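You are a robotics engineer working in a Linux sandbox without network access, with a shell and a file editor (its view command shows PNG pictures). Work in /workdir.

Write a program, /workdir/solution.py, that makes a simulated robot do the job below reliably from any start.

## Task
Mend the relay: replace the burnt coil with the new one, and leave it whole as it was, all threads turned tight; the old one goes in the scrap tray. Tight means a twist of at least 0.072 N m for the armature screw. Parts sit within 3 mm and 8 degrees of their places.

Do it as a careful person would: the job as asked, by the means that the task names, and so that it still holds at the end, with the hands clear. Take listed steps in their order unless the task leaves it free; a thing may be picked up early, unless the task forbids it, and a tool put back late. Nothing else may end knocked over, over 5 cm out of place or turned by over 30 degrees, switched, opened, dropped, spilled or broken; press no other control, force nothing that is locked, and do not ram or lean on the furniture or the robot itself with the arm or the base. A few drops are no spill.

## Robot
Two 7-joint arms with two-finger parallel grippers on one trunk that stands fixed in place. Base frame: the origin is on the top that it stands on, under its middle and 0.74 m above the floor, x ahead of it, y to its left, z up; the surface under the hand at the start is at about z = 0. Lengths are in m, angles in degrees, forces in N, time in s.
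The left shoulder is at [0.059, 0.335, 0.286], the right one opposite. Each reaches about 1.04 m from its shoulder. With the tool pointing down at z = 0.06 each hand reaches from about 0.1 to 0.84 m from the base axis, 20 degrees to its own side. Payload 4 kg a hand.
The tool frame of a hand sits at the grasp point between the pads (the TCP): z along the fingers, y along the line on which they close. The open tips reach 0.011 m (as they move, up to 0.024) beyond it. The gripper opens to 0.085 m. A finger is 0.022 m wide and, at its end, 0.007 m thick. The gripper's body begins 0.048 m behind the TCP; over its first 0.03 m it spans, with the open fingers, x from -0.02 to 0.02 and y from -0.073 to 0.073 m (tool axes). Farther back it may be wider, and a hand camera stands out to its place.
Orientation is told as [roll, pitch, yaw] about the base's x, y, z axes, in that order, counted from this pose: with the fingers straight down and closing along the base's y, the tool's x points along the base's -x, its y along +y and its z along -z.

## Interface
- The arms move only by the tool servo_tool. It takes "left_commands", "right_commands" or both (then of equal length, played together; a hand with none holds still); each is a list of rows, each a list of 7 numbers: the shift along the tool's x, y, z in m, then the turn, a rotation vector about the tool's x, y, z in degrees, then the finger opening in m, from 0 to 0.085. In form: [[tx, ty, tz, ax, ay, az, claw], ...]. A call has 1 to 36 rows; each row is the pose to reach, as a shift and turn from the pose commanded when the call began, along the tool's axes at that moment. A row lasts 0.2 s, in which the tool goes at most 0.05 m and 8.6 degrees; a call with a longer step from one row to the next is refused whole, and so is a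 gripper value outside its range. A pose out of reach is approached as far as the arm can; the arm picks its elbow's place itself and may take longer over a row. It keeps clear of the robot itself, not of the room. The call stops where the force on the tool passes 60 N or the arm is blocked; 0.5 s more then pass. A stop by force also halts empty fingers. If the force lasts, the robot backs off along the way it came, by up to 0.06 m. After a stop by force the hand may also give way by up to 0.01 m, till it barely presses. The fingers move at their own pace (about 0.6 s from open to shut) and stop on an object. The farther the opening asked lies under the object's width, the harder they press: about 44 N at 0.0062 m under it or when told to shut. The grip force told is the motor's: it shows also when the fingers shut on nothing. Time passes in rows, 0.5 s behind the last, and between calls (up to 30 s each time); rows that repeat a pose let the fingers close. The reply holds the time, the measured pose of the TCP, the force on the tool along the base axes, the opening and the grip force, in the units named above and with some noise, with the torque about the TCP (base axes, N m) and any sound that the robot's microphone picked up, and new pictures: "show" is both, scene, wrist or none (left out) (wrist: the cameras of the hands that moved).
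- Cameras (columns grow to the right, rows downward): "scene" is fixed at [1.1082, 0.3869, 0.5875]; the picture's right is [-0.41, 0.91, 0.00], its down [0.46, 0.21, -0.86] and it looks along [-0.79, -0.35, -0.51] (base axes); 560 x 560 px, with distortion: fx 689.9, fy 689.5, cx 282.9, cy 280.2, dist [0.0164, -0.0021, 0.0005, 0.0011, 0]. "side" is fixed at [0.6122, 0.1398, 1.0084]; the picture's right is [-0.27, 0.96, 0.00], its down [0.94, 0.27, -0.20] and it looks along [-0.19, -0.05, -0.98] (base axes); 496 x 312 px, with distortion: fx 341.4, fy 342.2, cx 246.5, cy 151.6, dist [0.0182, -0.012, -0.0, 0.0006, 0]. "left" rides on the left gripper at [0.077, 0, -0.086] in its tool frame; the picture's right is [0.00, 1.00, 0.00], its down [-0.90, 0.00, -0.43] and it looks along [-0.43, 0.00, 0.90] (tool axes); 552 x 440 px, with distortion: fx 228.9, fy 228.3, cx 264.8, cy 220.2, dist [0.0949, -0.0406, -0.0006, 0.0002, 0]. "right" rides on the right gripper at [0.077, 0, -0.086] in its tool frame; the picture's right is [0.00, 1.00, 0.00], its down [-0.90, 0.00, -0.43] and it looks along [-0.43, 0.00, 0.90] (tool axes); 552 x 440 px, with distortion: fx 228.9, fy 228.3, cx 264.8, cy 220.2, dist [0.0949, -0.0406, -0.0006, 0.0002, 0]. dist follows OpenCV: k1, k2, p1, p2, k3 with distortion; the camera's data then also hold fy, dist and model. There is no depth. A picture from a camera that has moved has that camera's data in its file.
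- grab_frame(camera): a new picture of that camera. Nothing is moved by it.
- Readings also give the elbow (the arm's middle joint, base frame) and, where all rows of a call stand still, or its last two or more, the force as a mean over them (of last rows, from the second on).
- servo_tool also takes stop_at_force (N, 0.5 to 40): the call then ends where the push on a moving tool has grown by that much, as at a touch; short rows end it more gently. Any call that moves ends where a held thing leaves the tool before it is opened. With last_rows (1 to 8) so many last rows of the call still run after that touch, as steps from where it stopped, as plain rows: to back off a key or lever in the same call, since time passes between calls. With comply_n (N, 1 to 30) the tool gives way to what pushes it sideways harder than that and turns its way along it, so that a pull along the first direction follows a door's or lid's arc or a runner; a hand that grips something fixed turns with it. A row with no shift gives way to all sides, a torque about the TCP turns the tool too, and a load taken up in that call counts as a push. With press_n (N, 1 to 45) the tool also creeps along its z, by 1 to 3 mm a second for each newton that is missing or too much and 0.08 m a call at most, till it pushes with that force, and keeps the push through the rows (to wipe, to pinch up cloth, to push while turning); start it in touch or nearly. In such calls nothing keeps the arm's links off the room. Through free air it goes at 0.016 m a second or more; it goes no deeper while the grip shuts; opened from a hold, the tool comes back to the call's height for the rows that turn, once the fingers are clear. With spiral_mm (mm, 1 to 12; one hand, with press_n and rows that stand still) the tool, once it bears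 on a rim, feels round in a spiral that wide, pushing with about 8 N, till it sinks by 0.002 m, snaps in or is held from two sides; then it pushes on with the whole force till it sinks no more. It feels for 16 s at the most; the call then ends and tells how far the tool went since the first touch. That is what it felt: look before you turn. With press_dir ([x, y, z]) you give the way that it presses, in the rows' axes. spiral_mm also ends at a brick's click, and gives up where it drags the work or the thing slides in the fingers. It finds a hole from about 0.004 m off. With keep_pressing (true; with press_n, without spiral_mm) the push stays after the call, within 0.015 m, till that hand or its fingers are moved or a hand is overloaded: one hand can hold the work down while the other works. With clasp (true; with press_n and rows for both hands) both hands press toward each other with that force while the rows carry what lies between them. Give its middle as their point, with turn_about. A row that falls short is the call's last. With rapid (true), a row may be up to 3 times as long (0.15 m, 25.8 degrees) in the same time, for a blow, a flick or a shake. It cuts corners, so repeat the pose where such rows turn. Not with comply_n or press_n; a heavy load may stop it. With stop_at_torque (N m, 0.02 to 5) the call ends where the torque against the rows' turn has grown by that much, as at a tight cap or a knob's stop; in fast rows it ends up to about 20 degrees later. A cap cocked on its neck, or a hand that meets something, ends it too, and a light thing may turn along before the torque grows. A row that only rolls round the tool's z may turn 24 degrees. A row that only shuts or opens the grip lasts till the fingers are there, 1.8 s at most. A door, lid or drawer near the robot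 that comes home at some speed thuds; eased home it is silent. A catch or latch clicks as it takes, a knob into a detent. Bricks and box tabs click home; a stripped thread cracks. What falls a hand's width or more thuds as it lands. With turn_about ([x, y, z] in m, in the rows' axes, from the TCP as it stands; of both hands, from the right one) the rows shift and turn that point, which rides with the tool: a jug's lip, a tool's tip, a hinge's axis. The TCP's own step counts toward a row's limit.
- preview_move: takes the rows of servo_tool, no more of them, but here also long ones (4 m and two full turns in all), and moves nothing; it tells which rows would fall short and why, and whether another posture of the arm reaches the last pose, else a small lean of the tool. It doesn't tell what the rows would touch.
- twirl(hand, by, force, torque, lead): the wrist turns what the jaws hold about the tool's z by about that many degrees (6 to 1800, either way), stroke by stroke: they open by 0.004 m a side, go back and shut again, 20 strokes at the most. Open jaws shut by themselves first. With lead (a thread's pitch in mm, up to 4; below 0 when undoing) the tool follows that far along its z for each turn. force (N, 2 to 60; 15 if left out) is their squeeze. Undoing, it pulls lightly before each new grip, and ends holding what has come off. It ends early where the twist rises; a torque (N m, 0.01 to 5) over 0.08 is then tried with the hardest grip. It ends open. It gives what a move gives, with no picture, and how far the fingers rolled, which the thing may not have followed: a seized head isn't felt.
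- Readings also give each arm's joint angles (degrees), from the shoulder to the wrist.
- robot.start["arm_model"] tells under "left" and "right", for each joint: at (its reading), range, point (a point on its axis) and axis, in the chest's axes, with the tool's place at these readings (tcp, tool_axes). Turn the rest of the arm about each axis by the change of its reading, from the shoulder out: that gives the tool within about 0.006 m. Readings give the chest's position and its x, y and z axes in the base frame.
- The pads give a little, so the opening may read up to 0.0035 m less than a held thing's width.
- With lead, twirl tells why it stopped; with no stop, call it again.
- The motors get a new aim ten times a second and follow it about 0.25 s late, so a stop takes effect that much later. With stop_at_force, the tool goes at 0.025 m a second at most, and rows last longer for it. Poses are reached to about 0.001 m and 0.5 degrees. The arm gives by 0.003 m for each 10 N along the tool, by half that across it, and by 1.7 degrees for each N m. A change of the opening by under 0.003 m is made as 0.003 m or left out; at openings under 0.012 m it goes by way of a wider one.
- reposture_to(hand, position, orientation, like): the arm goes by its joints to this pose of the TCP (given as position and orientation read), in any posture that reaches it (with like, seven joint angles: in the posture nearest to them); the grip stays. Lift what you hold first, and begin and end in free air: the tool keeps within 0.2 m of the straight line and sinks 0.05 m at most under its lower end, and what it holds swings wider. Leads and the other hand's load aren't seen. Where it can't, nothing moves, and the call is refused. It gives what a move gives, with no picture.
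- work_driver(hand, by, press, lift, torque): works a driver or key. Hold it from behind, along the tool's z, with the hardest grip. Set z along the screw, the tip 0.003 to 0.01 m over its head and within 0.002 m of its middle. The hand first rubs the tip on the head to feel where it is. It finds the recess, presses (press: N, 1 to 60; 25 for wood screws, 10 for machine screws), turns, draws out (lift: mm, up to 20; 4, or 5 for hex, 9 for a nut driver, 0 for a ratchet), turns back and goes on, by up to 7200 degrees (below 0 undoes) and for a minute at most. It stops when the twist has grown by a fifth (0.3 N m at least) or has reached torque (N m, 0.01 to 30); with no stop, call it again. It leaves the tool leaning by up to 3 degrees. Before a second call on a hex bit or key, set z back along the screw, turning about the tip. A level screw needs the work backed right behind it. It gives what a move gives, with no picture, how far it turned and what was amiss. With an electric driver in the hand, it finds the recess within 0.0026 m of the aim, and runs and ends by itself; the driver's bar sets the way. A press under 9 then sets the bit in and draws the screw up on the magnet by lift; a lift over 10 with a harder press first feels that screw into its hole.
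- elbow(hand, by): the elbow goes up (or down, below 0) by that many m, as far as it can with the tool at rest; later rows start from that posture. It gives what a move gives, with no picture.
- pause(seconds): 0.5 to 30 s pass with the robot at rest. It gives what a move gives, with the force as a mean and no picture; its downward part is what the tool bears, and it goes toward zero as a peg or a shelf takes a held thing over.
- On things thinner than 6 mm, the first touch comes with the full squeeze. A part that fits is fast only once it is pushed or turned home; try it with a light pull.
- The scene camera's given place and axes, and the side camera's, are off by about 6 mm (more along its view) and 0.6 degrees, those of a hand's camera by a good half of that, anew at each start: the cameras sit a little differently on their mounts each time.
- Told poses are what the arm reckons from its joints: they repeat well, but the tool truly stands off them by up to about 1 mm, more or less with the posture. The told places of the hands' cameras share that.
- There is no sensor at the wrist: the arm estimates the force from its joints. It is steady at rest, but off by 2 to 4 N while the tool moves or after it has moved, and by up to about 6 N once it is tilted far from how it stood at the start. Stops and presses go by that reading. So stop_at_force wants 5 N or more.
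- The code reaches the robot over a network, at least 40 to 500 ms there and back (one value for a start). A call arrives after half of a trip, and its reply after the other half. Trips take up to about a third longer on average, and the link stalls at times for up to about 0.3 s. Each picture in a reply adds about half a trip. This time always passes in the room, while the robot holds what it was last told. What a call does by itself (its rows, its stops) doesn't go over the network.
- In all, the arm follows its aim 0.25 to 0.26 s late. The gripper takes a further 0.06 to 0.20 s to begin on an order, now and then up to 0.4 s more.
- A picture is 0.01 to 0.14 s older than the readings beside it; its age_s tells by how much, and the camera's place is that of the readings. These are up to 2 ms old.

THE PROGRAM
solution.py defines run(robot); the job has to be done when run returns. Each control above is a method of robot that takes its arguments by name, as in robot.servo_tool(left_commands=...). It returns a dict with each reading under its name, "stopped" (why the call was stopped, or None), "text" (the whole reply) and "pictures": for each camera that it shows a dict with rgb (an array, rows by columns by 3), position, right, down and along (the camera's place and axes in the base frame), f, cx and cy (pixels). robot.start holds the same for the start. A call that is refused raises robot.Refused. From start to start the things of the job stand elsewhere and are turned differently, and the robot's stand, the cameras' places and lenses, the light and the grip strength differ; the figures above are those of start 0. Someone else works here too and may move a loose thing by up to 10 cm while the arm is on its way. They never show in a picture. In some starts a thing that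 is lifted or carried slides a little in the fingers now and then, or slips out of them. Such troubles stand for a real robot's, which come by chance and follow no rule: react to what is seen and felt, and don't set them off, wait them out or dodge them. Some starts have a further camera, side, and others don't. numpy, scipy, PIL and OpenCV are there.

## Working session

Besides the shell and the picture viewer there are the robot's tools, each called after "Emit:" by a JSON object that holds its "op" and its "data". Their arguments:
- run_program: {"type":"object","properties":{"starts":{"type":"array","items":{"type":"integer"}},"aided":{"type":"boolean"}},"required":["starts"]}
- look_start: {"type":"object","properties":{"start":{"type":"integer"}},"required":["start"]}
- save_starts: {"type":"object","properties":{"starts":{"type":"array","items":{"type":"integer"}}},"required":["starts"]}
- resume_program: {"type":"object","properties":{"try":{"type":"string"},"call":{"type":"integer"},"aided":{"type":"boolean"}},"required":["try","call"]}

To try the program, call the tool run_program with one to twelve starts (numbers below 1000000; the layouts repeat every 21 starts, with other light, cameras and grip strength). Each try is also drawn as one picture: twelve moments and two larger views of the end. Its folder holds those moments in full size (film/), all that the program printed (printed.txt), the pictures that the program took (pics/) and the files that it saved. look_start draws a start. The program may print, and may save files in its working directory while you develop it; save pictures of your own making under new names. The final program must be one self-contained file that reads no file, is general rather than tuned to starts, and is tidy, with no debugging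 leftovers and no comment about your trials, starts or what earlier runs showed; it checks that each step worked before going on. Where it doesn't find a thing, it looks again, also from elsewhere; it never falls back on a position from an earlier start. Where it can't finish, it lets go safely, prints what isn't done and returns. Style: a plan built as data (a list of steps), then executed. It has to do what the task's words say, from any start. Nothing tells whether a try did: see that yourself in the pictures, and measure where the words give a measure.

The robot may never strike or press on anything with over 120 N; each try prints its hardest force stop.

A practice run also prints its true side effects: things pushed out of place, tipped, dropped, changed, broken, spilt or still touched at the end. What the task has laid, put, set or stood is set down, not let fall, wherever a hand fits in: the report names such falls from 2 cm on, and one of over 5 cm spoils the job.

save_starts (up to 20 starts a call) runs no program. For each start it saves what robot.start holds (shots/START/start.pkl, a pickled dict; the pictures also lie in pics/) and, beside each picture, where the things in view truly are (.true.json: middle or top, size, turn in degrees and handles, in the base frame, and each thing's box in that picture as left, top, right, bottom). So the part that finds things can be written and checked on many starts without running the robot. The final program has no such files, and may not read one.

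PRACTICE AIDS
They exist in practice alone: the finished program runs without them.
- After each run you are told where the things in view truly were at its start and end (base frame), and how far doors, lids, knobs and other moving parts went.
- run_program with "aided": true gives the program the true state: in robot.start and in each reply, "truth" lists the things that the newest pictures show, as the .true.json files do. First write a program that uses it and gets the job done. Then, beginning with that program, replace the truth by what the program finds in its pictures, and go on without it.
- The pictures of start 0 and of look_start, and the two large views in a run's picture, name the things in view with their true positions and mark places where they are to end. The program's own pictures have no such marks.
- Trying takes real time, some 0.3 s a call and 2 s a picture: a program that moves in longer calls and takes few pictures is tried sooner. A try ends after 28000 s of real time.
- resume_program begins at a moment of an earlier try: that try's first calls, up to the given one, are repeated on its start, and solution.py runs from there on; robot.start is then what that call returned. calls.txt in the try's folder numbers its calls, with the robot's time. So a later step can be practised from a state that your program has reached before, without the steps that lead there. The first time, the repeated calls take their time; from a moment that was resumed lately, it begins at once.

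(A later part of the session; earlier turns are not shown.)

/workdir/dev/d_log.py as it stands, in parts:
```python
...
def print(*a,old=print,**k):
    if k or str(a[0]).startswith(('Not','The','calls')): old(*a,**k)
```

```bash
cd /workdir && cat dev/lab2.py; cat py; cat mk; cat dev/d_log.py; cat dev/x_drop.py dev/x_da.py; ls dev | head -150; ls runs/083_start157/pics | grep png | tail -30; cat runs/083_start157/pics/461_left.json; cat dev/m_hand.py
```

```text
import os; os.environ['MODS']='geom hand shape view parts find bench job'
from lab import *
TN={'screw':'armature screw','cover':COV,'armature':ARM,'burnt coil':OLD,'new coil':NEW,'driver':DRV,'tray':'scrap tray'}
class Off(Job):
    def __init__(s):
        s.parts=make_parts(); s.relay,s.cover,s.armature,s.screw,s.burnt,s.coil,s.driver,s.tray=s.parts.values(); s.overviews=[]
def load(run,n):
    """view number n of a run, with a bench in the state of that moment"""
    f=glob.glob(f"/workdir/runs/{run.replace('/','_start')}/S_{n:03d}_*.pkl")[0]; d=raw(f); h=FH(d['side']); L=d['last']
    h.mount=d['mount']; h.pose=frame(L[h.side+'_position']-d['offset'],facing(*L[h.side+'_orientation'])); h.width=L[h.side+'_gripper_width']
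    v=View(d['pic'],h); v.truth=d['truth']; v.name=d['name']; v.extra=d; v.last=L; b=Off()
    for k,(st,P) in d['state'].items(): b.parts[k].state,b.parts[k].pose=st,P
    return v,b
def err(part,pose,v):
    t=v.truth.get(TN.get(part.name))
    if t is None or pose is None: return ''
    lying=pose@inv(part.rests[0])
    return f"err {((apply(pose,part.middle)-t['centre'])*1e3).round(1)} yaw {wrap(heading(lying)-t['yaw'],min(part.period,180)):.1f} tilt {math.degrees(math.acos(np.clip(lying[2,2],-1,1))):.0f}/{t['tilt']}"
#!/bin/bash
PYTHONPATH=/workdir/dev:$PYTHONPATH exec python "$@"
#!/bin/bash
# mk [dev]: build solution.py
cd /workdir; cat dev/m_{geom,hand,shape,view,parts,find,bench,job}.py > solution.py
[ -n "$1" ] && cat "${@/#/dev/}" >> solution.py
python -m py_compile solution.py && wc -l solution.py; python -m pyflakes solution.py 2>/dev/null | grep -v "redefinition"
python dev/smoke.py
python dev/names.py


# ---- development only: logging against the truth
import pickle, traceback
np.set_printoptions(precision=2,suppress=True,linewidth=220)
class D: calls=0; t=0; truth={}; fresh=set(); n=0; tag=''; f=open('log.txt','w'); job=None; rest={}; last=''; leaning=False
TN={'screw':'armature screw','cover':'relay cover','armature':'relay armature','burnt coil':'burnt coil','new coil':'coil','driver':'cross screwdriver','tray':'scrap tray'}
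def log(*a): print(f'[{D.calls} t{D.t:.0f}]',*a,file=D.f,flush=True)
def note(rep):
    t=rep.get('truth') or []
    if isinstance(t,dict): t=t['things']
    for x in t:
        if 'centre' not in x: continue
        n=x['name']; D.truth[n]=x; c=vec(*x['centre'])
        h=next((h for h in((D.job.left,D.job.right) if D.job else()) if h.part and TN[h.part.name]==n),None)
        if h:
            o=apply(inv(h.pose),c); old=D.rest.get((n,h.side)); D.rest.pop(n,None)
            if old is None or np.abs(o-old).max()>.0026:
                log('INHAND' if old is None else 'SLIDE',n,h.side,o*1e3,'belief',apply(h.held,h.part.middle)*1e3,'yaw',x['yaw'],'tilt',x['tilt'],'z',c[2]); D.rest[n,h.side]=o
        else:
            D.rest.pop((n,'left'),None); D.rest.pop((n,'right'),None); old=D.rest.get(n)
            if n=='armature screw':
                if abs(x['tilt']-D.leaning)>12: log('SCREW',x['centre'],'tilt',x['tilt']); D.leaning=x['tilt']
            elif old is None or np.abs(c-old).max()>.004:
                log('AT' if old is None else 'MOVED',n,x['centre'],'yaw',x['yaw'],'tilt',x['tilt'])
                D.rest[n]=c
def err(part,pose):
    t=D.truth.get(TN.get(part.name))
    if t is None or pose is None: return ''
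    lying=pose@inv(part.rests[0])
    return f"err {(apply(pose,part.middle)-t['centre'])*1e3} yaw {wrap(heading(lying)-t['yaw'],min(part.period,180)):.1f} tilt {math.degrees(math.acos(np.clip(lying[2,2],-1,1))):.0f}/{t['tilt']}"
def patch(cls,name):
    def deco(f):
        old=getattr(cls,name); setattr(cls,name,lambda s,*a,**k:f(old,s,*a,**k))
    return deco
D.states=open('states.pkl','wb')
def snapshot(j):
    return dict(parts={k:(p.state,p.pose) for k,p in j.parts.items()},job={k:v for k,v in vars(j).items() if isinstance(v,(int,float,np.ndarray,type(None),np.floating))},
        hands={h.side:dict({k:v for k,v in vars(h).items() if k not in('link','arm','view')},part=h.part and h.part.name) for h in(j.left,j.right)},index=D.index)
D.index=0
@patch(Link,'call')
def _(old,s,name,**k):
    if D.job: pickle.dump((D.calls,snapshot(D.job)),D.states); D.states.flush()
    try: rep=old(s,name,**k)
    except s.robot.Refused as e:
        log('REFUSED',name,str(e)[:200]); raise
    D.calls+=1; D.t=rep['time_s']; note(rep)
    odd=[l for l in rep['text'].split('\n') if l.strip() and not l.startswith(('left_','right_','chest','time_s','stopped in','picture','truth')) and not any(w in l for w in('joints allow','hardest press','stops so far'))]
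    if odd and name!='reposture_to' or any('heard' in l for l in odd): log('TEXT',[l[:160] for l in odd])
    if 'stop_at_torque' in k and rep['stopped']: log('STOPPED torque',rep['stopped'][:20],rep['left_wrist_torque'],rep['left_joint angles'][6])
    elif rep['stopped'] and not('stop_at_force' in k and 'as much as was asked' in rep['stopped']): log('STOPPED',rep['stopped'][:170])
    return rep
@patch(View,'__init__')
def _(old,s,pic,hand):
    old(s,pic,hand); D.n+=1; pic=dict(pic); pic['rgb']=cv2.imencode('.png',pic['rgb'])[1]
    name=[f.name for f in traceback.extract_stack() if f.name not in('_','<lambda>','look','__init__','<genexpr>')][-1]; s.name=D.last=f'{D.n:03d}_{name}'
    state={p.name:(p.state,p.pose) for p in D.job.parts.values()}
    pickle.dump(dict(pic=pic,side=hand.side,last={k:v for k,v in hand.link.readings.items() if k not in('pictures','text','truth')},truth=dict(D.truth),mount=hand.mount,offset=hand.offset,state=state,held=hand.held,part=hand.part and hand.part.name),open(f'S_{s.name}.pkl','wb'))
@patch(Job,'__init__')
def _(old,s,robot): old(s,robot); D.job=s; note(robot.start); pickle.dump({k:robot.start[k] for k in('arm_model','chest position')},open('model.pkl','wb'))
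@patch(Bench,'match')
def _(old,s,part,view,pose):
    r=old(s,part,view,pose); log(' match',part.name,part.state,view.name,f'{r[0]:.2f} d',(apply(r[1],part.middle)-apply(pose,part.middle))*1e3,err(part,r[1])); return r
@patch(Bench,'search')
def _(old,s,part,view,*a):
    r=old(s,part,view,*a); log(' search',part.name,view.name,f'{r[0]:.2f}',None if r[1] is None else apply(r[1],part.middle)*1e3,err(part,r[1])); return r
@patch(Bench,'measure')
def _(old,s,h):
    r=old(s,h); log(' measure',h.side,s.relay.pose[:3,3]*1e3,f'{heading(s.relay.pose):.2f}','offset',h.offset*1e3); return r
@patch(Bench,'spot')
def _(old,s,h,o,t):
    r=old(s,h,o,t); log(' spot',h.part.name,r[:3,3]*1e3,round(heading(r))); return r
@patch(Bench,'review_hold')
def _(old,s,h):
    b=h.held; old(s,h)
    if h.part is s.driver: log(' hold',D.last,f'{h.view.likeness(h.part,h.pose@h.held)[0]:.2f}',err(h.part,h.pose@h.held))
    if h.held is not b: log(' REVIEW',h.part.name,D.last,(apply(h.held,h.part.middle)-apply(b,h.part.middle))*1e3,rotvec(h.held@inv(b)),err(h.part,h.pose@h.held))
@patch(Hand,'touch_down')
def _(old,s,g):
    r=old(s,g); log(' lower',s.part and s.part.name,f'{r*1e3:.1f}',s.pose[:2,3]*1e3,'q',np.round(s.read('joint angles')),s.part and err(s.part,s.pose@s.held)); return r
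def _head(view,near,model,old=head_from_above):
    r=old(view,near,model); t=D.truth.get('armature screw'); hole=apply(D.job.seat(D.job.armature),STANDING_HEAD)
    log(' head',view.name,f'{r[0]:.2f} off',(r[1]-near)[:2]*1e3,'to hole',(r[1]-hole)*1e3,*(('true',(t['centre']-hole)[:2]*1e3,t['foot_top_z'],t['tilt']) if t else())); return r
head_from_above=_head
def _hole(view,near,span,old=hole_from_above):
    r=old(view,near,span); log(' hole',view.name,f'{r[0]:.2f}',(r[1]-near)[:2]*1e3); return r
hole_from_above=_hole
def _side(view,near,old=head_from_side):
    r=old(view,near); t=D.truth.get('armature screw')
    log(' side',view.name,f'{r[0]:.2f} h {(r[1][2]-D.job.top)*1e3:.1f} u {(r[1]-near)@upright_axes(view,near)[0]*1e3:.1f}',*(('true',t['foot_top_z'][1],t['tilt']) if t else())); return r
head_from_side=_side
@patch(Job,'seen_too_high')
def _(old,s,p):
    r=old(s,p); log(' seen high',D.last,r*1e3,s.too_high(p)*1e3,err(s.left.part,p)); return r
@patch(Hand,'press')
def _(old,s,f,**k):
    r=old(s,f,**k); log(' press',f,k,s.pose[:3,3]*1e3,s.read('wrist_force')); return r
@patch(Hand,'close')
def _(old,s,*w):
    r=old(s,*w); log(' close',s.side,r,s.held_width,s.read('wrist_force'),s.read('orientation'),'q',np.round(s.read('joint angles'))); return r
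@patch(Job,'stroke')
def _(old,s,sense,force):
    S='armature screw'; a=D.truth.get(S,{}).get('yaw',0); r=old(s,sense,force); t=D.truth.get(S)
    log(' stroke',sense,force,f'head {s.head*1e3:.1f}',r,*(('d',(-sense*(t['yaw']-a))%360,'top',t['foot_top_z'][1]) if t else())); return r
def _tip(sightings,tip,old=locate_tip):
    r=old(sightings,tip); t=D.truth.get(TN['driver'])
    log(' tip' if len(sightings)>1 else ' peek',sightings[-1][0].name[:3],f'{r[0]:.2f}',(r[1]-TIP)*1e3,'true',t and round((apply(inv(sightings[-1][1]),t['centre'])[2]+.1023-.168)*1e3,1)); return r
locate_tip=_tip
def _off(view,tool,tip,old=tip_off):
    r=old(view,tool,tip); t=D.truth.get(TN['driver'])
    if tool[2,3]-tip[2]<.104: log(' off',view.name[:3],r*1e3,'true',t and round((tip[2]-apply(inv(tool),t['centre'])[2]-.1023)*1e3,1))
    return r
tip_off=_off
def _tabs(view,side,old=tab_contrast):
    r=old(view,side); t=D.truth.get('coil'); log(' tabs',view.name,f'{r:.3f}','true side',t and abs(round(wrap(heading(side)-t['yaw'],180)))); return r
tab_contrast=_tabs
def _cal(*a,old=calibrate):
    r=old(*a); log(' calibrate',f'{r[0]:.2f}'); return r
calibrate=_cal
def _step(text,f):
    def g(job,*a):
        log('==',text)
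        try: return f(job,*a)
        except Exception as e:
            log('TROUBLE',type(e).__name__,e,[f'{x.name}:{x.lineno}' for x in traceback.extract_tb(e.__traceback__) if x.name not in('_','<lambda>','g')]); raise
    return g
_w={}
for _s in PLAN:
    if _s[1] not in _w: _w[_s[1]]=_step(_s[1].__name__,_s[1])
PLAN=[(s[0],_w[s[1]],*s[2:]) for s in PLAN]
Job.undo_screw=_w[Job.undo_screw]; Job.recover=_step('recover',Job.recover)
def run(robot,old=run):
    old(robot); log('END',{n:(t['centre'],t['yaw'],t['tilt']) for n,t in D.truth.items()}); print('calls',D.calls,'time',D.t)
def print(*a,old=print,**k):
    if k or str(a[0]).startswith(('Not','The','calls')): old(*a,**k)

# ---- development only: open the fingers on the way, to practise picking things up again
D.rng=None; D.carries={}
@patch(Hand,'play')
def _(old,s,poses,*a,**k):
    names=[f.name for f in traceback.extract_stack()]
    if not(s.part and 'carry' in names and norm((poses[-1]-s.pose)[:2,3])>.06 and s.part.name in DROPS): return old(s,poses,*a,**k)
    j=D.job; D.rng=D.rng or np.random.default_rng(int(abs(j.relay.pose[0,3]+j.coil.pose[1,3])*1e7)%99991); rng=D.rng
    key=s.part.name,any(n in names for n in('fit_cover','fit_armature','fit_coil'))
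    near=min(norm((p-j.relay.pose)[:2,3]) for p in(poses[0],poses[-1]))<.04
    if key in D.carries or not near: return old(s,poses,*a,**k)
    D.carries[key]=rng.random()<DROPS[s.part.name][key[1]] or key[1] and not D.carries.get((key[0],False))
    if not D.carries[key]: return old(s,poses,*a,**k)
    n=int(rng.integers(len(poses)//6,len(poses)-3)); part=s.part; way=poses[:n]; tail=poses[n:n+3]
    roll=rng.choice([0,1,1])*rng.choice([-1,1])*rng.uniform(30,50)*(norm((poses[n]-j.relay.pose)[:2,3])>.05)
    if roll:
        def tilted(p,u): return shift(z=.02*min(3*u,1))@p@turn(x=roll*u)
        way=way+[tilted(poses[n-1],u) for u in np.linspace(0,1,9)]; tail=[tilted(p,1) for p in tail]
    log('DROP',part.name,n,len(poses),'roll',round(roll),(poses[n]-j.relay.pose)[:3,3]*1e3)
    m=max(len(way)-6,0); old(s,way[:m]); base=way[m-1] if m else s.pose
    rows=[[float(v) for v in(*(inv(base)@T)[:3,3],*rotvec(inv(base)@T),o)] for T,o in[(T,0) for T in way[m:]]+[(T,min(s.width+.025,WIDE)) for T in tail+tail[-1:]*2]]
    s.link.call('servo_tool',left_commands=rows); part.pose=s.pose@s.held; s.part=None; part.lose()
    raise Slipped(f'the {part.name} was dropped')
DROPS={'armature':(.3,0)}
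MOST_SETBACKS=10
D.nudged=False
@patch(Bench,'nudge')
def _(old,s,h,start,way):
    log('NUDGE',start[:3,3]*1e3,round(heading(start)),way*1e3); old(s,h,start,way); log('NUDGED',h.pose[:3,3]*1e3)
@patch(Bench,'pick')
def _(old,s,h,part):
    if part is s.armature and part.state=='lost' and not D.nudged and any(D.carries.values()):
        D.nudged=True; s.find(part)
        if part.state=='loose' and s.bother(h,part,s.grips)[1]>0:
            for push in s.pushes(h,part):
                part.lose(); s.nudge(h,*push); raise Retry('forced nudge')
    return old(s,h,part)
a_job.py
a_log.py
base.py
cal.py
cal2.py
chk.py
clean_v2.py
d_log.py
d_resume.py
data.py
kin.py
lab.py
lab2.py
m_bench.py
m_find.py
m_geom.py
m_hand.py
m_job.py
m_parts.py
m_shape.py
m_view.py
mk.sh
names.py
off.py
old_hand.py
p1.py
parts.py
parts2.py
pk2.py
pk3.py
smoke.py
tip.py
v.py
vis0.py
x_arm.py
x_cover.py
x_da.py
x_data.py
x_dc.py
x_dn.py
x_drop.py
x_free.py
x_in.py
x_kick.py
x_lead.py
x_m1.py
x_many.py
x_many2.py
x_on.py
x_on1.py
x_on2.py
x_press.py
x_press2.py
x_press3.py
x_rock.py
x_screw.py
x_short.py
x_side.py
x_speed.py
x_stuck.py
x_tip.py
x_tq.py
x_unjam.py
414_left.png
420_left.png
421_left.png
425_left.png
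429_left.png
443_left.png
447_left.png
448_left.png
461_left.png
464_left.png
469_left.png
470_left.png
475_left.png
479_left.png
481_left.png
489_left.png
493_left.png
494_left.png
498_left.png
504_left.png
512_left.png
515_left.png
519_left.png
523_left.png
527_left.png
529_left.png
531_left.png
533_left.png
535_left.png
537_left.png
{"position": [0.7721, 0.1422, 0.2949], "right": [-0.2665, -0.9638, 0.0005], "down": [-0.8691, 0.2405, 0.4323], "along": [-0.4167, 0.1147, -0.9017], "f": 228.9, "cx": 264.8, "cy": 220.2, "fy": 228.3, "dist": [0.0949, -0.0406, -0.0006, 0.0002, 0], "model": "radial", "age_s": 0.027}

# ---------------------------------------------------------------- motion

WIDE = 0.085
SHUT_TIPS = 0.024
SAFE_HEIGHT = 0.18


def above_all(pose):
    return at_height(pose, max(pose[2, 3], SAFE_HEIGHT))


class Link:
    """The robot's controls and its newest readings."""

    def __init__(self, robot):
        self.robot, self.readings = robot, robot.start

    def call(self, control, **arguments):
        reply = getattr(self.robot, control)(**arguments)
        self.readings = reply
        return reply


class Hand:
    """One arm with its gripper and camera. Poses are given as the left arm reckons them."""

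    def __init__(self, link, side):
        self.link, self.side = link, side
        self.arm = Arm(link.robot.start, side)
        self.offset = np.zeros(3)
        picture = link.robot.start['pictures'][side]
        axes = Rotation.from_matrix(np.array([picture[k] for k in ('right', 'down', 'along')]).T).as_matrix()
        self.mount = inv(self.pose) @ frame(picture['position'], axes)
        self.opening = self.room = WIDE
        self.part = self.held = self.held_width = self.view = None

    def read(self, name):
        return self.link.readings[f'{self.side}_{name}']

    @property
    def pose(self):
        return frame(self.read('position') - self.offset, facing(*self.read('orientation')))

    @property
    def width(self):
        return self.read('gripper_width')

    def reaches(self, goal):
        """Whether the arm can take this pose, with its wrist clear of the other arm's foot."""
        wrist = apply(goal, np.outer((0.1, 0.2, 0.31), (0, 0, -1)))
        gaps = np.linalg.norm(wrist[:, :2] - self.arm.shoulder[:2] * (1, -1), axis=1)
        return gaps.min() > 0.16 and self.arm.posture(goal) is not None

    def cramped(self, goal):
        """Whether the wrist is close to the shoulder at this pose, or the tool points back at it."""
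        away = apply(goal, (0, 0, -0.31)) - self.arm.shoulder
        return norm(away) < 0.31 or goal[:2, 2] @ away[:2] < -0.45 * norm(away[:2])

    def check_hold(self):
        if self.part:
            self.part.pose = self.pose @ self.held
            narrower = self.width < max(self.held_width - 0.006, self.held_width / 2)
            if narrower or 'left the tool' in (self.link.readings['stopped'] or ''):
                part, self.part = self.part, None
                part.lose()
                raise Slipped(f'the {part.name} slipped from the {self.side} hand')

    def send(self, steps, **options):
        rows = [[float(v) for v in (*D[:3, 3], *rotvec(D), self.opening)] for D in steps]
        reply = self.link.call('servo_tool', **{f'{self.side}_commands': rows}, **options)
        self.check_hold()
        return reply

    def path(self, goals, step=None, degrees=8):
        """Eased straight legs through the goals, rolling the way that the wrist has room for."""
        step = step or (0.025 if self.part else 0.045)
        at, wrist, poses = self.pose, self.read('joint angles')[6], []
        for goal in goals:
            R = at[:3, :3].T @ goal[:3, :3]
            roll = twist_about_z(R)
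            swing = rotvec(R @ rot(0, 0, -roll))
            if abs(wrist + self.arm.sense * roll) > 200:
                roll -= math.copysign(360, roll)
            wrist += self.arm.sense * roll
            way = goal[:3, 3] - at[:3, 3]
            count = math.ceil(1.3 * max(norm(way) / step, math.hypot(norm(swing), roll) / degrees, 0.5))
            for u in np.linspace(0, 1, count + 1)[1:]:
                u -= 0.3 * math.sin(2 * math.pi * u) / (2 * math.pi)
                poses.append(frame(at[:3, 3] + u * way, at[:3, :3] @ rot(*(u * swing)) @ rot(0, 0, u * roll)))
            at = goal
        return poses

    def play(self, poses, show=None, **options):
        base = self.pose
        while poses:
            n = 1
            while n < min(36, len(poses)) and norm(rotvec(inv(base) @ poses[n])) < 170:
                n += 1
            rows, poses = poses[:n], poses[n:]
            if show and not poses:
                options['show'] = show
            reply = self.send([inv(base) @ T for T in rows], **options)
            base = rows[-1]
            if reply['stopped']:
                raise Retry(f'the {self.side} hand was stopped: {reply["stopped"]}')

    def move(self, *goals, step=None, rest=0, **options):
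        """Through the goals, and once more to the last one if the hand ends off it."""
        for way in (goals, goals[-1:]):
            self.play(self.path(way, step) + [goals[-1]] * rest, **options)
            miss = inv(goals[-1]) @ self.pose
            if norm(miss[:3, 3]) < 0.006 and norm(rotvec(miss)) < 3:
                return
        raise Retry(f'the {self.side} hand fell short of its goal')

    def travel(self, goal):
        """Through free air to a pose, ending with the elbow up."""
        joints = self.arm.posture(goal)
        if joints is None:
            raise Retry(f'a pose is out of the {self.side} hand\'s reach')
        twin = wrap(joints * (1, 1, 1, 1, 1, -1, 1) + (0, 0, 0, 0, 180, 0, 180))
        if abs(joints[5]) < 40 and abs(twin[4::2]).max() < 165:
            joints = min(joints, twin, key=lambda q: norm(q - self.read('joint angles')))
        self.take_posture(goal, joints)

    def unbend(self):
        """If the wrist is bent backward, draw the arm in to its own side and there bring it through straight."""
        roll, bend, spin = self.read('joint angles')[4:]
        if bend < 0:
            for joints in (vec(20, -8, 0, 100, roll, bend, spin), vec(20, 0, 0, 105, roll / 2, 15, spin / 2)):
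                self.take_posture(self.arm.forward(joints)[0], joints)

    def take_posture(self, goal, joints):
        angles = Rotation.from_matrix(goal[:3, :3] @ DOWN).as_euler('xyz', degrees=True)
        try:
            reply = self.link.call('reposture_to', hand=self.side, position=(goal[:3, 3] + self.offset).tolist(),
                                   orientation=angles.tolist(), like=joints.tolist())
        except self.link.robot.Refused:
            self.move(goal)
            return
        self.check_hold()
        if reply['stopped']:
            raise Retry(f'the {self.side} arm was stopped: {reply["stopped"]}')

    def rise(self, height):
        if self.pose[2, 3] < height - 0.002:
            self.play(self.path([at_height(self.pose, height)]))

    def back_off(self, distance):
        self.play(self.path([self.pose @ shift(z=-distance)], 0.02))

    def go(self, goal):
        """Up, across above everything, and down to a pose."""
        self.rise(SAFE_HEIGHT)
        self.travel(above_all(goal))
        if goal[2, 3] < SAFE_HEIGHT:
            self.move(goal)

    def settle(self, goal, point=(0, 0, 0), tolerance=0.0004):
        """Bring a point that rides with the tool to where it is at the goal."""
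        for _ in range(3):
            error = apply(goal, point) - apply(self.pose, point)
            if not tolerance < norm(error) < 0.01:
                break
            self.send([frame(self.pose[:3, :3].T @ error * 0.8)] * 3)

    def hop(self, way):
        """A very small shift, made in an arc so that the joints do not stick."""
        axes = self.pose[:3, :3]
        self.send([frame(axes.T @ (way + (0, 0, up / 1000))) for up in (3, 6, 6, 5, 4, 3, 2, 1, 0)])

    def slide(self, rise, step, **options):
        """Straight up or down."""
        way = self.pose[2, :3] * rise
        count = int(np.clip(math.ceil(abs(rise) / step), 1, 36))
        return self.send([frame(way * (i + 1) / count) for i in range(count)], **options)

    def advance(self, goal):
        """Straight to a pose that is turned as the tool is, unless something is in the way."""
        way = (inv(self.pose) @ goal)[:3, 3]
        count = int(np.clip(math.ceil(norm(way) / 0.004), 1, 36))
        return not self.send([frame(way * (i + 1) / count) for i in range(count)], stop_at_force=8)['stopped']

    def lower(self, goal):
        """Set the held part down where it should touch at the goal; gives how far above that the hand ends."""
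        over = shift(z=0.013) @ goal
        if self.pose[2, 3] < goal[2, 3] + 0.02 or self.advance(over):
            self.settle(over, apply(self.held, self.part.middle))
        return self.touch_down(goal[2, 3])

    def touch_down(self, height):
        """Sink till something is felt, which is expected at this height; gives how far above that the hand ends."""
        high = self.pose[2, 3] - height
        for _ in range(4 + int(max(high, 0) / 0.03)):
            stopped = self.slide(-min(high + 0.012, 0.03), 0.001, stop_at_force=5)['stopped']
            before, high = high, self.pose[2, 3] - height
            if high < -0.009 or stopped and not 0.002 < high < before - 0.001:
                break
        return high

    def press(self, force, **options):
        return self.send([STILL] * 5, press_n=force, **options)

    def close(self, width, spare=0.0045):
        """Shut the fingers on something of this width, or open them again; tells whether it was there."""
        self.room, self.opening = self.opening, 0
        self.send([STILL] * 2)
        gripped, self.held_width = -0.0065 < self.width - width < spare, min(self.width, width + 0.004)
        if not gripped:
            self.let_go()
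        return gripped

    def close_in(self, goal, width):
        """Centre the open fingers on something that must not be jolted, and bring them up to it in small steps."""
        for _ in range(3):
            error = (goal - self.pose)[:3, 3]
            if abs(error @ goal[:3, 1]) < 0.0003:
                break
            self.hop(0.8 * error)
        rows = [[0, 0, 0, 0, 0, 0, width + spare] for spare in (0.0085, 0.0053, 0.0021, -0.0011) for _ in range(2)]
        self.link.call('servo_tool', **{f'{self.side}_commands': rows})

    def take(self, part, held):
        self.part, self.held = part, held
        part.state = 'held'

    def let_go(self):
        self.opening, self.part = self.room, None
        self.send([STILL] * 2)

    def look(self, *goals, **options):
        if goals:
            self.move(*goals, rest=2, show='wrist', **options)
        else:
            self.send([STILL] * 2, show='wrist')
        self.view = View(self.link.readings['pictures'][self.side], self)
        return self.view

    def aimed(self, target, distance, axes):
        """The tool pose with these axes whose camera has the target in the middle of its picture."""
        return frame(target - axes @ apply(self.mount, (0, 0, distance)), axes)

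    def leaning(self, target, lean=None, roll=0):
        """Tool axes that point down and away from the shoulder; with no roll the camera is on the far side."""
        away = target[:2] - self.arm.shoulder[:2]
        if lean is None:
            lean = np.interp(norm(away), (0.64, 0.877, 0.93, 0.98), (0, 45, 45, 66))
        return facing(0, -lean, math.degrees(math.atan2(away[1], away[0]))) @ rot(0, 0, 180 + roll)
```

```bash
cd /workdir && sed -n 1,60p dev/lab.py; cat dev/d_resume.py; cat > /tmp/m150.py <<'E'
import cv2,glob,numpy as np
fs=[f for f in sorted(glob.glob('/workdir/runs/083_start150/pics/*.png'),key=lambda f:int(f.split('/')[-1].split('_')[0])) if 655<=int(f.split('/')[-1].split('_')[0])<=760]
print([f.split('/')[-1] for f in fs])
ims=[]
for f in fs[:12]:
    im=cv2.imread(f); cv2.putText(im,f.split('/')[-1],(5,20),0,.7,(0,0,255),2); ims.append(im)
while len(ims)%4: ims.append(ims[0]*0)
cv2.imwrite('/tmp/m150.png',np.vstack([np.hstack(ims[i:i+4]) for i in range(0,len(ims),4)]))
E
python /tmp/m150.py; sed -n 560,680p runs/083_start150/calls.txt | head -5
```

```text
import sys,glob,pickle,time,os
sys.path.insert(0,'/workdir/dev')
from data import *
for m in os.environ.get('MODS','geom shape view parts find').split():
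    exec(compile(open(f'/workdir/dev/m_{m}.py').read(),f'/workdir/dev/m_{m}.py','exec'))
np.set_printoptions(precision=2,suppress=True,linewidth=200)
NOM=frame((.077,0,-.086),Rotation.from_matrix(np.array([[0,1,0],[-.903,0,-.43],[-.43,0,.903]]).T).as_matrix())
class FH:
    def __init__(s,side): s.side=side; s.mount=NOM.copy(); s.balance=None
class Run:
    def __init__(s,name,cal=True):
        s.name=name.replace('/','_start'); s.h={k:FH(k) for k in('left','right')}; s.relay={}
        f=f'/workdir/runs/{s.name}/cal.pkl'
        if cal and os.path.exists(f):
            for k,(M,P) in pickle.load(open(f,'rb')).items(): s.h[k].mount=M; s.relay[k]=P
    def views(s,pat): return [s.load(f) for f in files(s.name,pat)]
    def view(s,pat,i=0): return s.load(files(s.name,pat)[i])
    def load(s,f):
        d=raw(f); h=s.h[d['side']]; L=d['last']; h.pose=frame(L[h.side+'_position'],facing(*L[h.side+'_orientation'])); h.width=L[h.side+'_gripper_width']
        v=View(d['pic'],h); v.truth=d.get("truth"); v.width=h.width; v.last=L; v.name=d['name']; v.poses={k:frame(L[k+'_position'],facing(*L[k+'_orientation'])) for k in s.h}; v.extra=d; return v
def show(items,cols=3,W=560,fn='/workdir/m.png',dot=18,gamma=.75):
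    ims=[];L=[]
    for v,uvs,box in items:
        if box is None:
            a=np.vstack(uvs); a=np.clip(a,0,v.size); c=(a.min(0)+a.max(0))/2; r=(a.max(0)-a.min(0)).max()/2+10
            box=[int(max(0,c[0]-r)),int(max(0,c[1]-r)),int(c[0]+r),int(c[1]+r)]
        x0,y0,x1,y1=box; im=v.rgb[y0:y1,x0:x1,::-1]; k=W/max(im.shape[:2])
        im=cv2.resize(im,None,fx=k,fy=k,interpolation=cv2.INTER_CUBIC); im=(255*(np.clip(im,0,255)/255.)**gamma).astype(np.uint8).copy()
        for uv,col in zip(uvs,[(0,255,0),(255,0,255),(255,255,0),(0,0,255)]):
            for u in uv: cv2.circle(im,(int(((u[0]-x0+.5)*k-.5)*16),int(((u[1]-y0+.5)*k-.5)*16)),dot,col,-1,cv2.LINE_AA,4)
        ims.append(im);L.append(v.name)
    cv2.imwrite(fn,montage(ims,cols,L))
def ov(v,sol,P,sp=3,others=()): return v.project(apply(P,v.outline(sol,P,sp,others)[0]))
def tc(v,n): return vec(*v.truth[n]['centre'])
DRV,COV,ARM,OLD,NEW='cross screwdriver','relay cover','relay armature','burnt coil','coil'
R21=[f'021/{n}' for n in(0,2,4,9,11,15,16,17)]
def joint(groups,geo0,gsig,reaches=(3,2.5,2,1.5,1.5,1.5),faint=1.,gap=.003):
    """groups: list of (sig, fn(g,x)->[(view,solids,pose,others)]); returns geometry and per-group parameters"""
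    names=list(geo0); g0=np.array([geo0[k] for k in names],float); g=g0.copy(); gs=np.array([gsig.get(k,gsig.get('*',1)) for k in names],float)
    X=[np.zeros(len(s)) for s,_ in groups]; ng=len(g)
    class G:
        def __init__(s,g): s.__dict__.update(zip(names,g))
    def pts(v,sol,P,eye):
        E=[s.edges(eye,gap) for s in sol]; return np.vstack([e[0] for e in E]),np.vstack([e[1] for e in E])
    for reach in reaches:
        B=[]
        for (sig,fn),x in zip(groups,X):
            sig=np.array(sig,float); K=[]; r=[]; st=[]
            for v,sol,P,oth in fn(G(g),x):
                eye=apply(inv(P),v.pose[:3,3]); p,t=pts(v,sol,P,eye); uv=v.project(apply(P,p)); a=v.project(apply(P,p+1e-3*t))-uv; l=np.linalg.norm(a,axis=1)
                if oth is None: ok=l>.2
                else: ok=v.visible(sol,P,p,oth)&(l>.25)
                n=a[ok,::-1]*(1,-1)/l[ok,None]; K.append((ok,uv[ok],n,eye))
                if ok.any(): o,s_=v.nearest_edges(uv[ok],n,reach); r.append(o); st.append(s_)
            r=np.concatenate(r); st=np.concatenate(st); J=[]
            for i in range(ng+len(x)):
                for h in(1e-3,-1e-3):
                    gg=g.copy(); xx=x.copy()
                    if i<ng: gg[i]+=h*gs[i]
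                    else: xx[i-ng]+=h*sig[i-ng]
import base64,zlib
def restore(robot):
    model,st,ov=pickle.loads(zlib.decompress(base64.b64decode(BLOB)))
    pic=dict(position=[0,0,0],right=[1,0,0],down=[0,1,0],along=[0,0,1])
    class R:
        start=dict(robot.start,**model,pictures=dict(left=pic,right=pic)); Refused=robot.Refused
        def __getattr__(s,k): return getattr(robot,k)
    j=REAL_JOB(R()); vars(j).update(st['job'])
    for k,(a,b) in st['parts'].items(): j.parts[k].state,j.parts[k].pose=a,b
    for k,h in st['hands'].items(): vars(getattr(j,k)).update(h,part=h['part'] and j.parts[h['part']])
    now=j.link.readings
    for p,last in ov:
        j.link.readings=last; j.overviews.append(View(dict(p,rgb=cv2.imdecode(p['rgb'],1)),j.left))
    j.link.readings=now
    return j
REAL_JOB,real_run=Job,run
def carry_on(job,index):
    """the rest of the plan with this job"""
    global Job,PLAN
    class J(REAL_JOB):
        def __new__(c,robot): return job
    Job=J; PLAN=PLAN[index:]; real_run(job.link.robot)
def run(robot):
    job=restore(robot); go(job); print('calls',D.calls,'time',D.t)
['679_right.png', '680_right.png', '686_right.png', '692_right.png', '705_right.png', '707_right.png', '709_right.png', '711_right.png', '714_right.png', '718_right.png', '720_right.png', '722_right.png', '724_right.png', '743_right.png', '745_right.png', '747_right.png', '750_right.png']
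560 1365.2 s servo_tool
561 1366.5 s servo_tool
562 1368.4 s servo_tool
563 1376.3 s servo_tool
564 1379.2 s servo_tool
```

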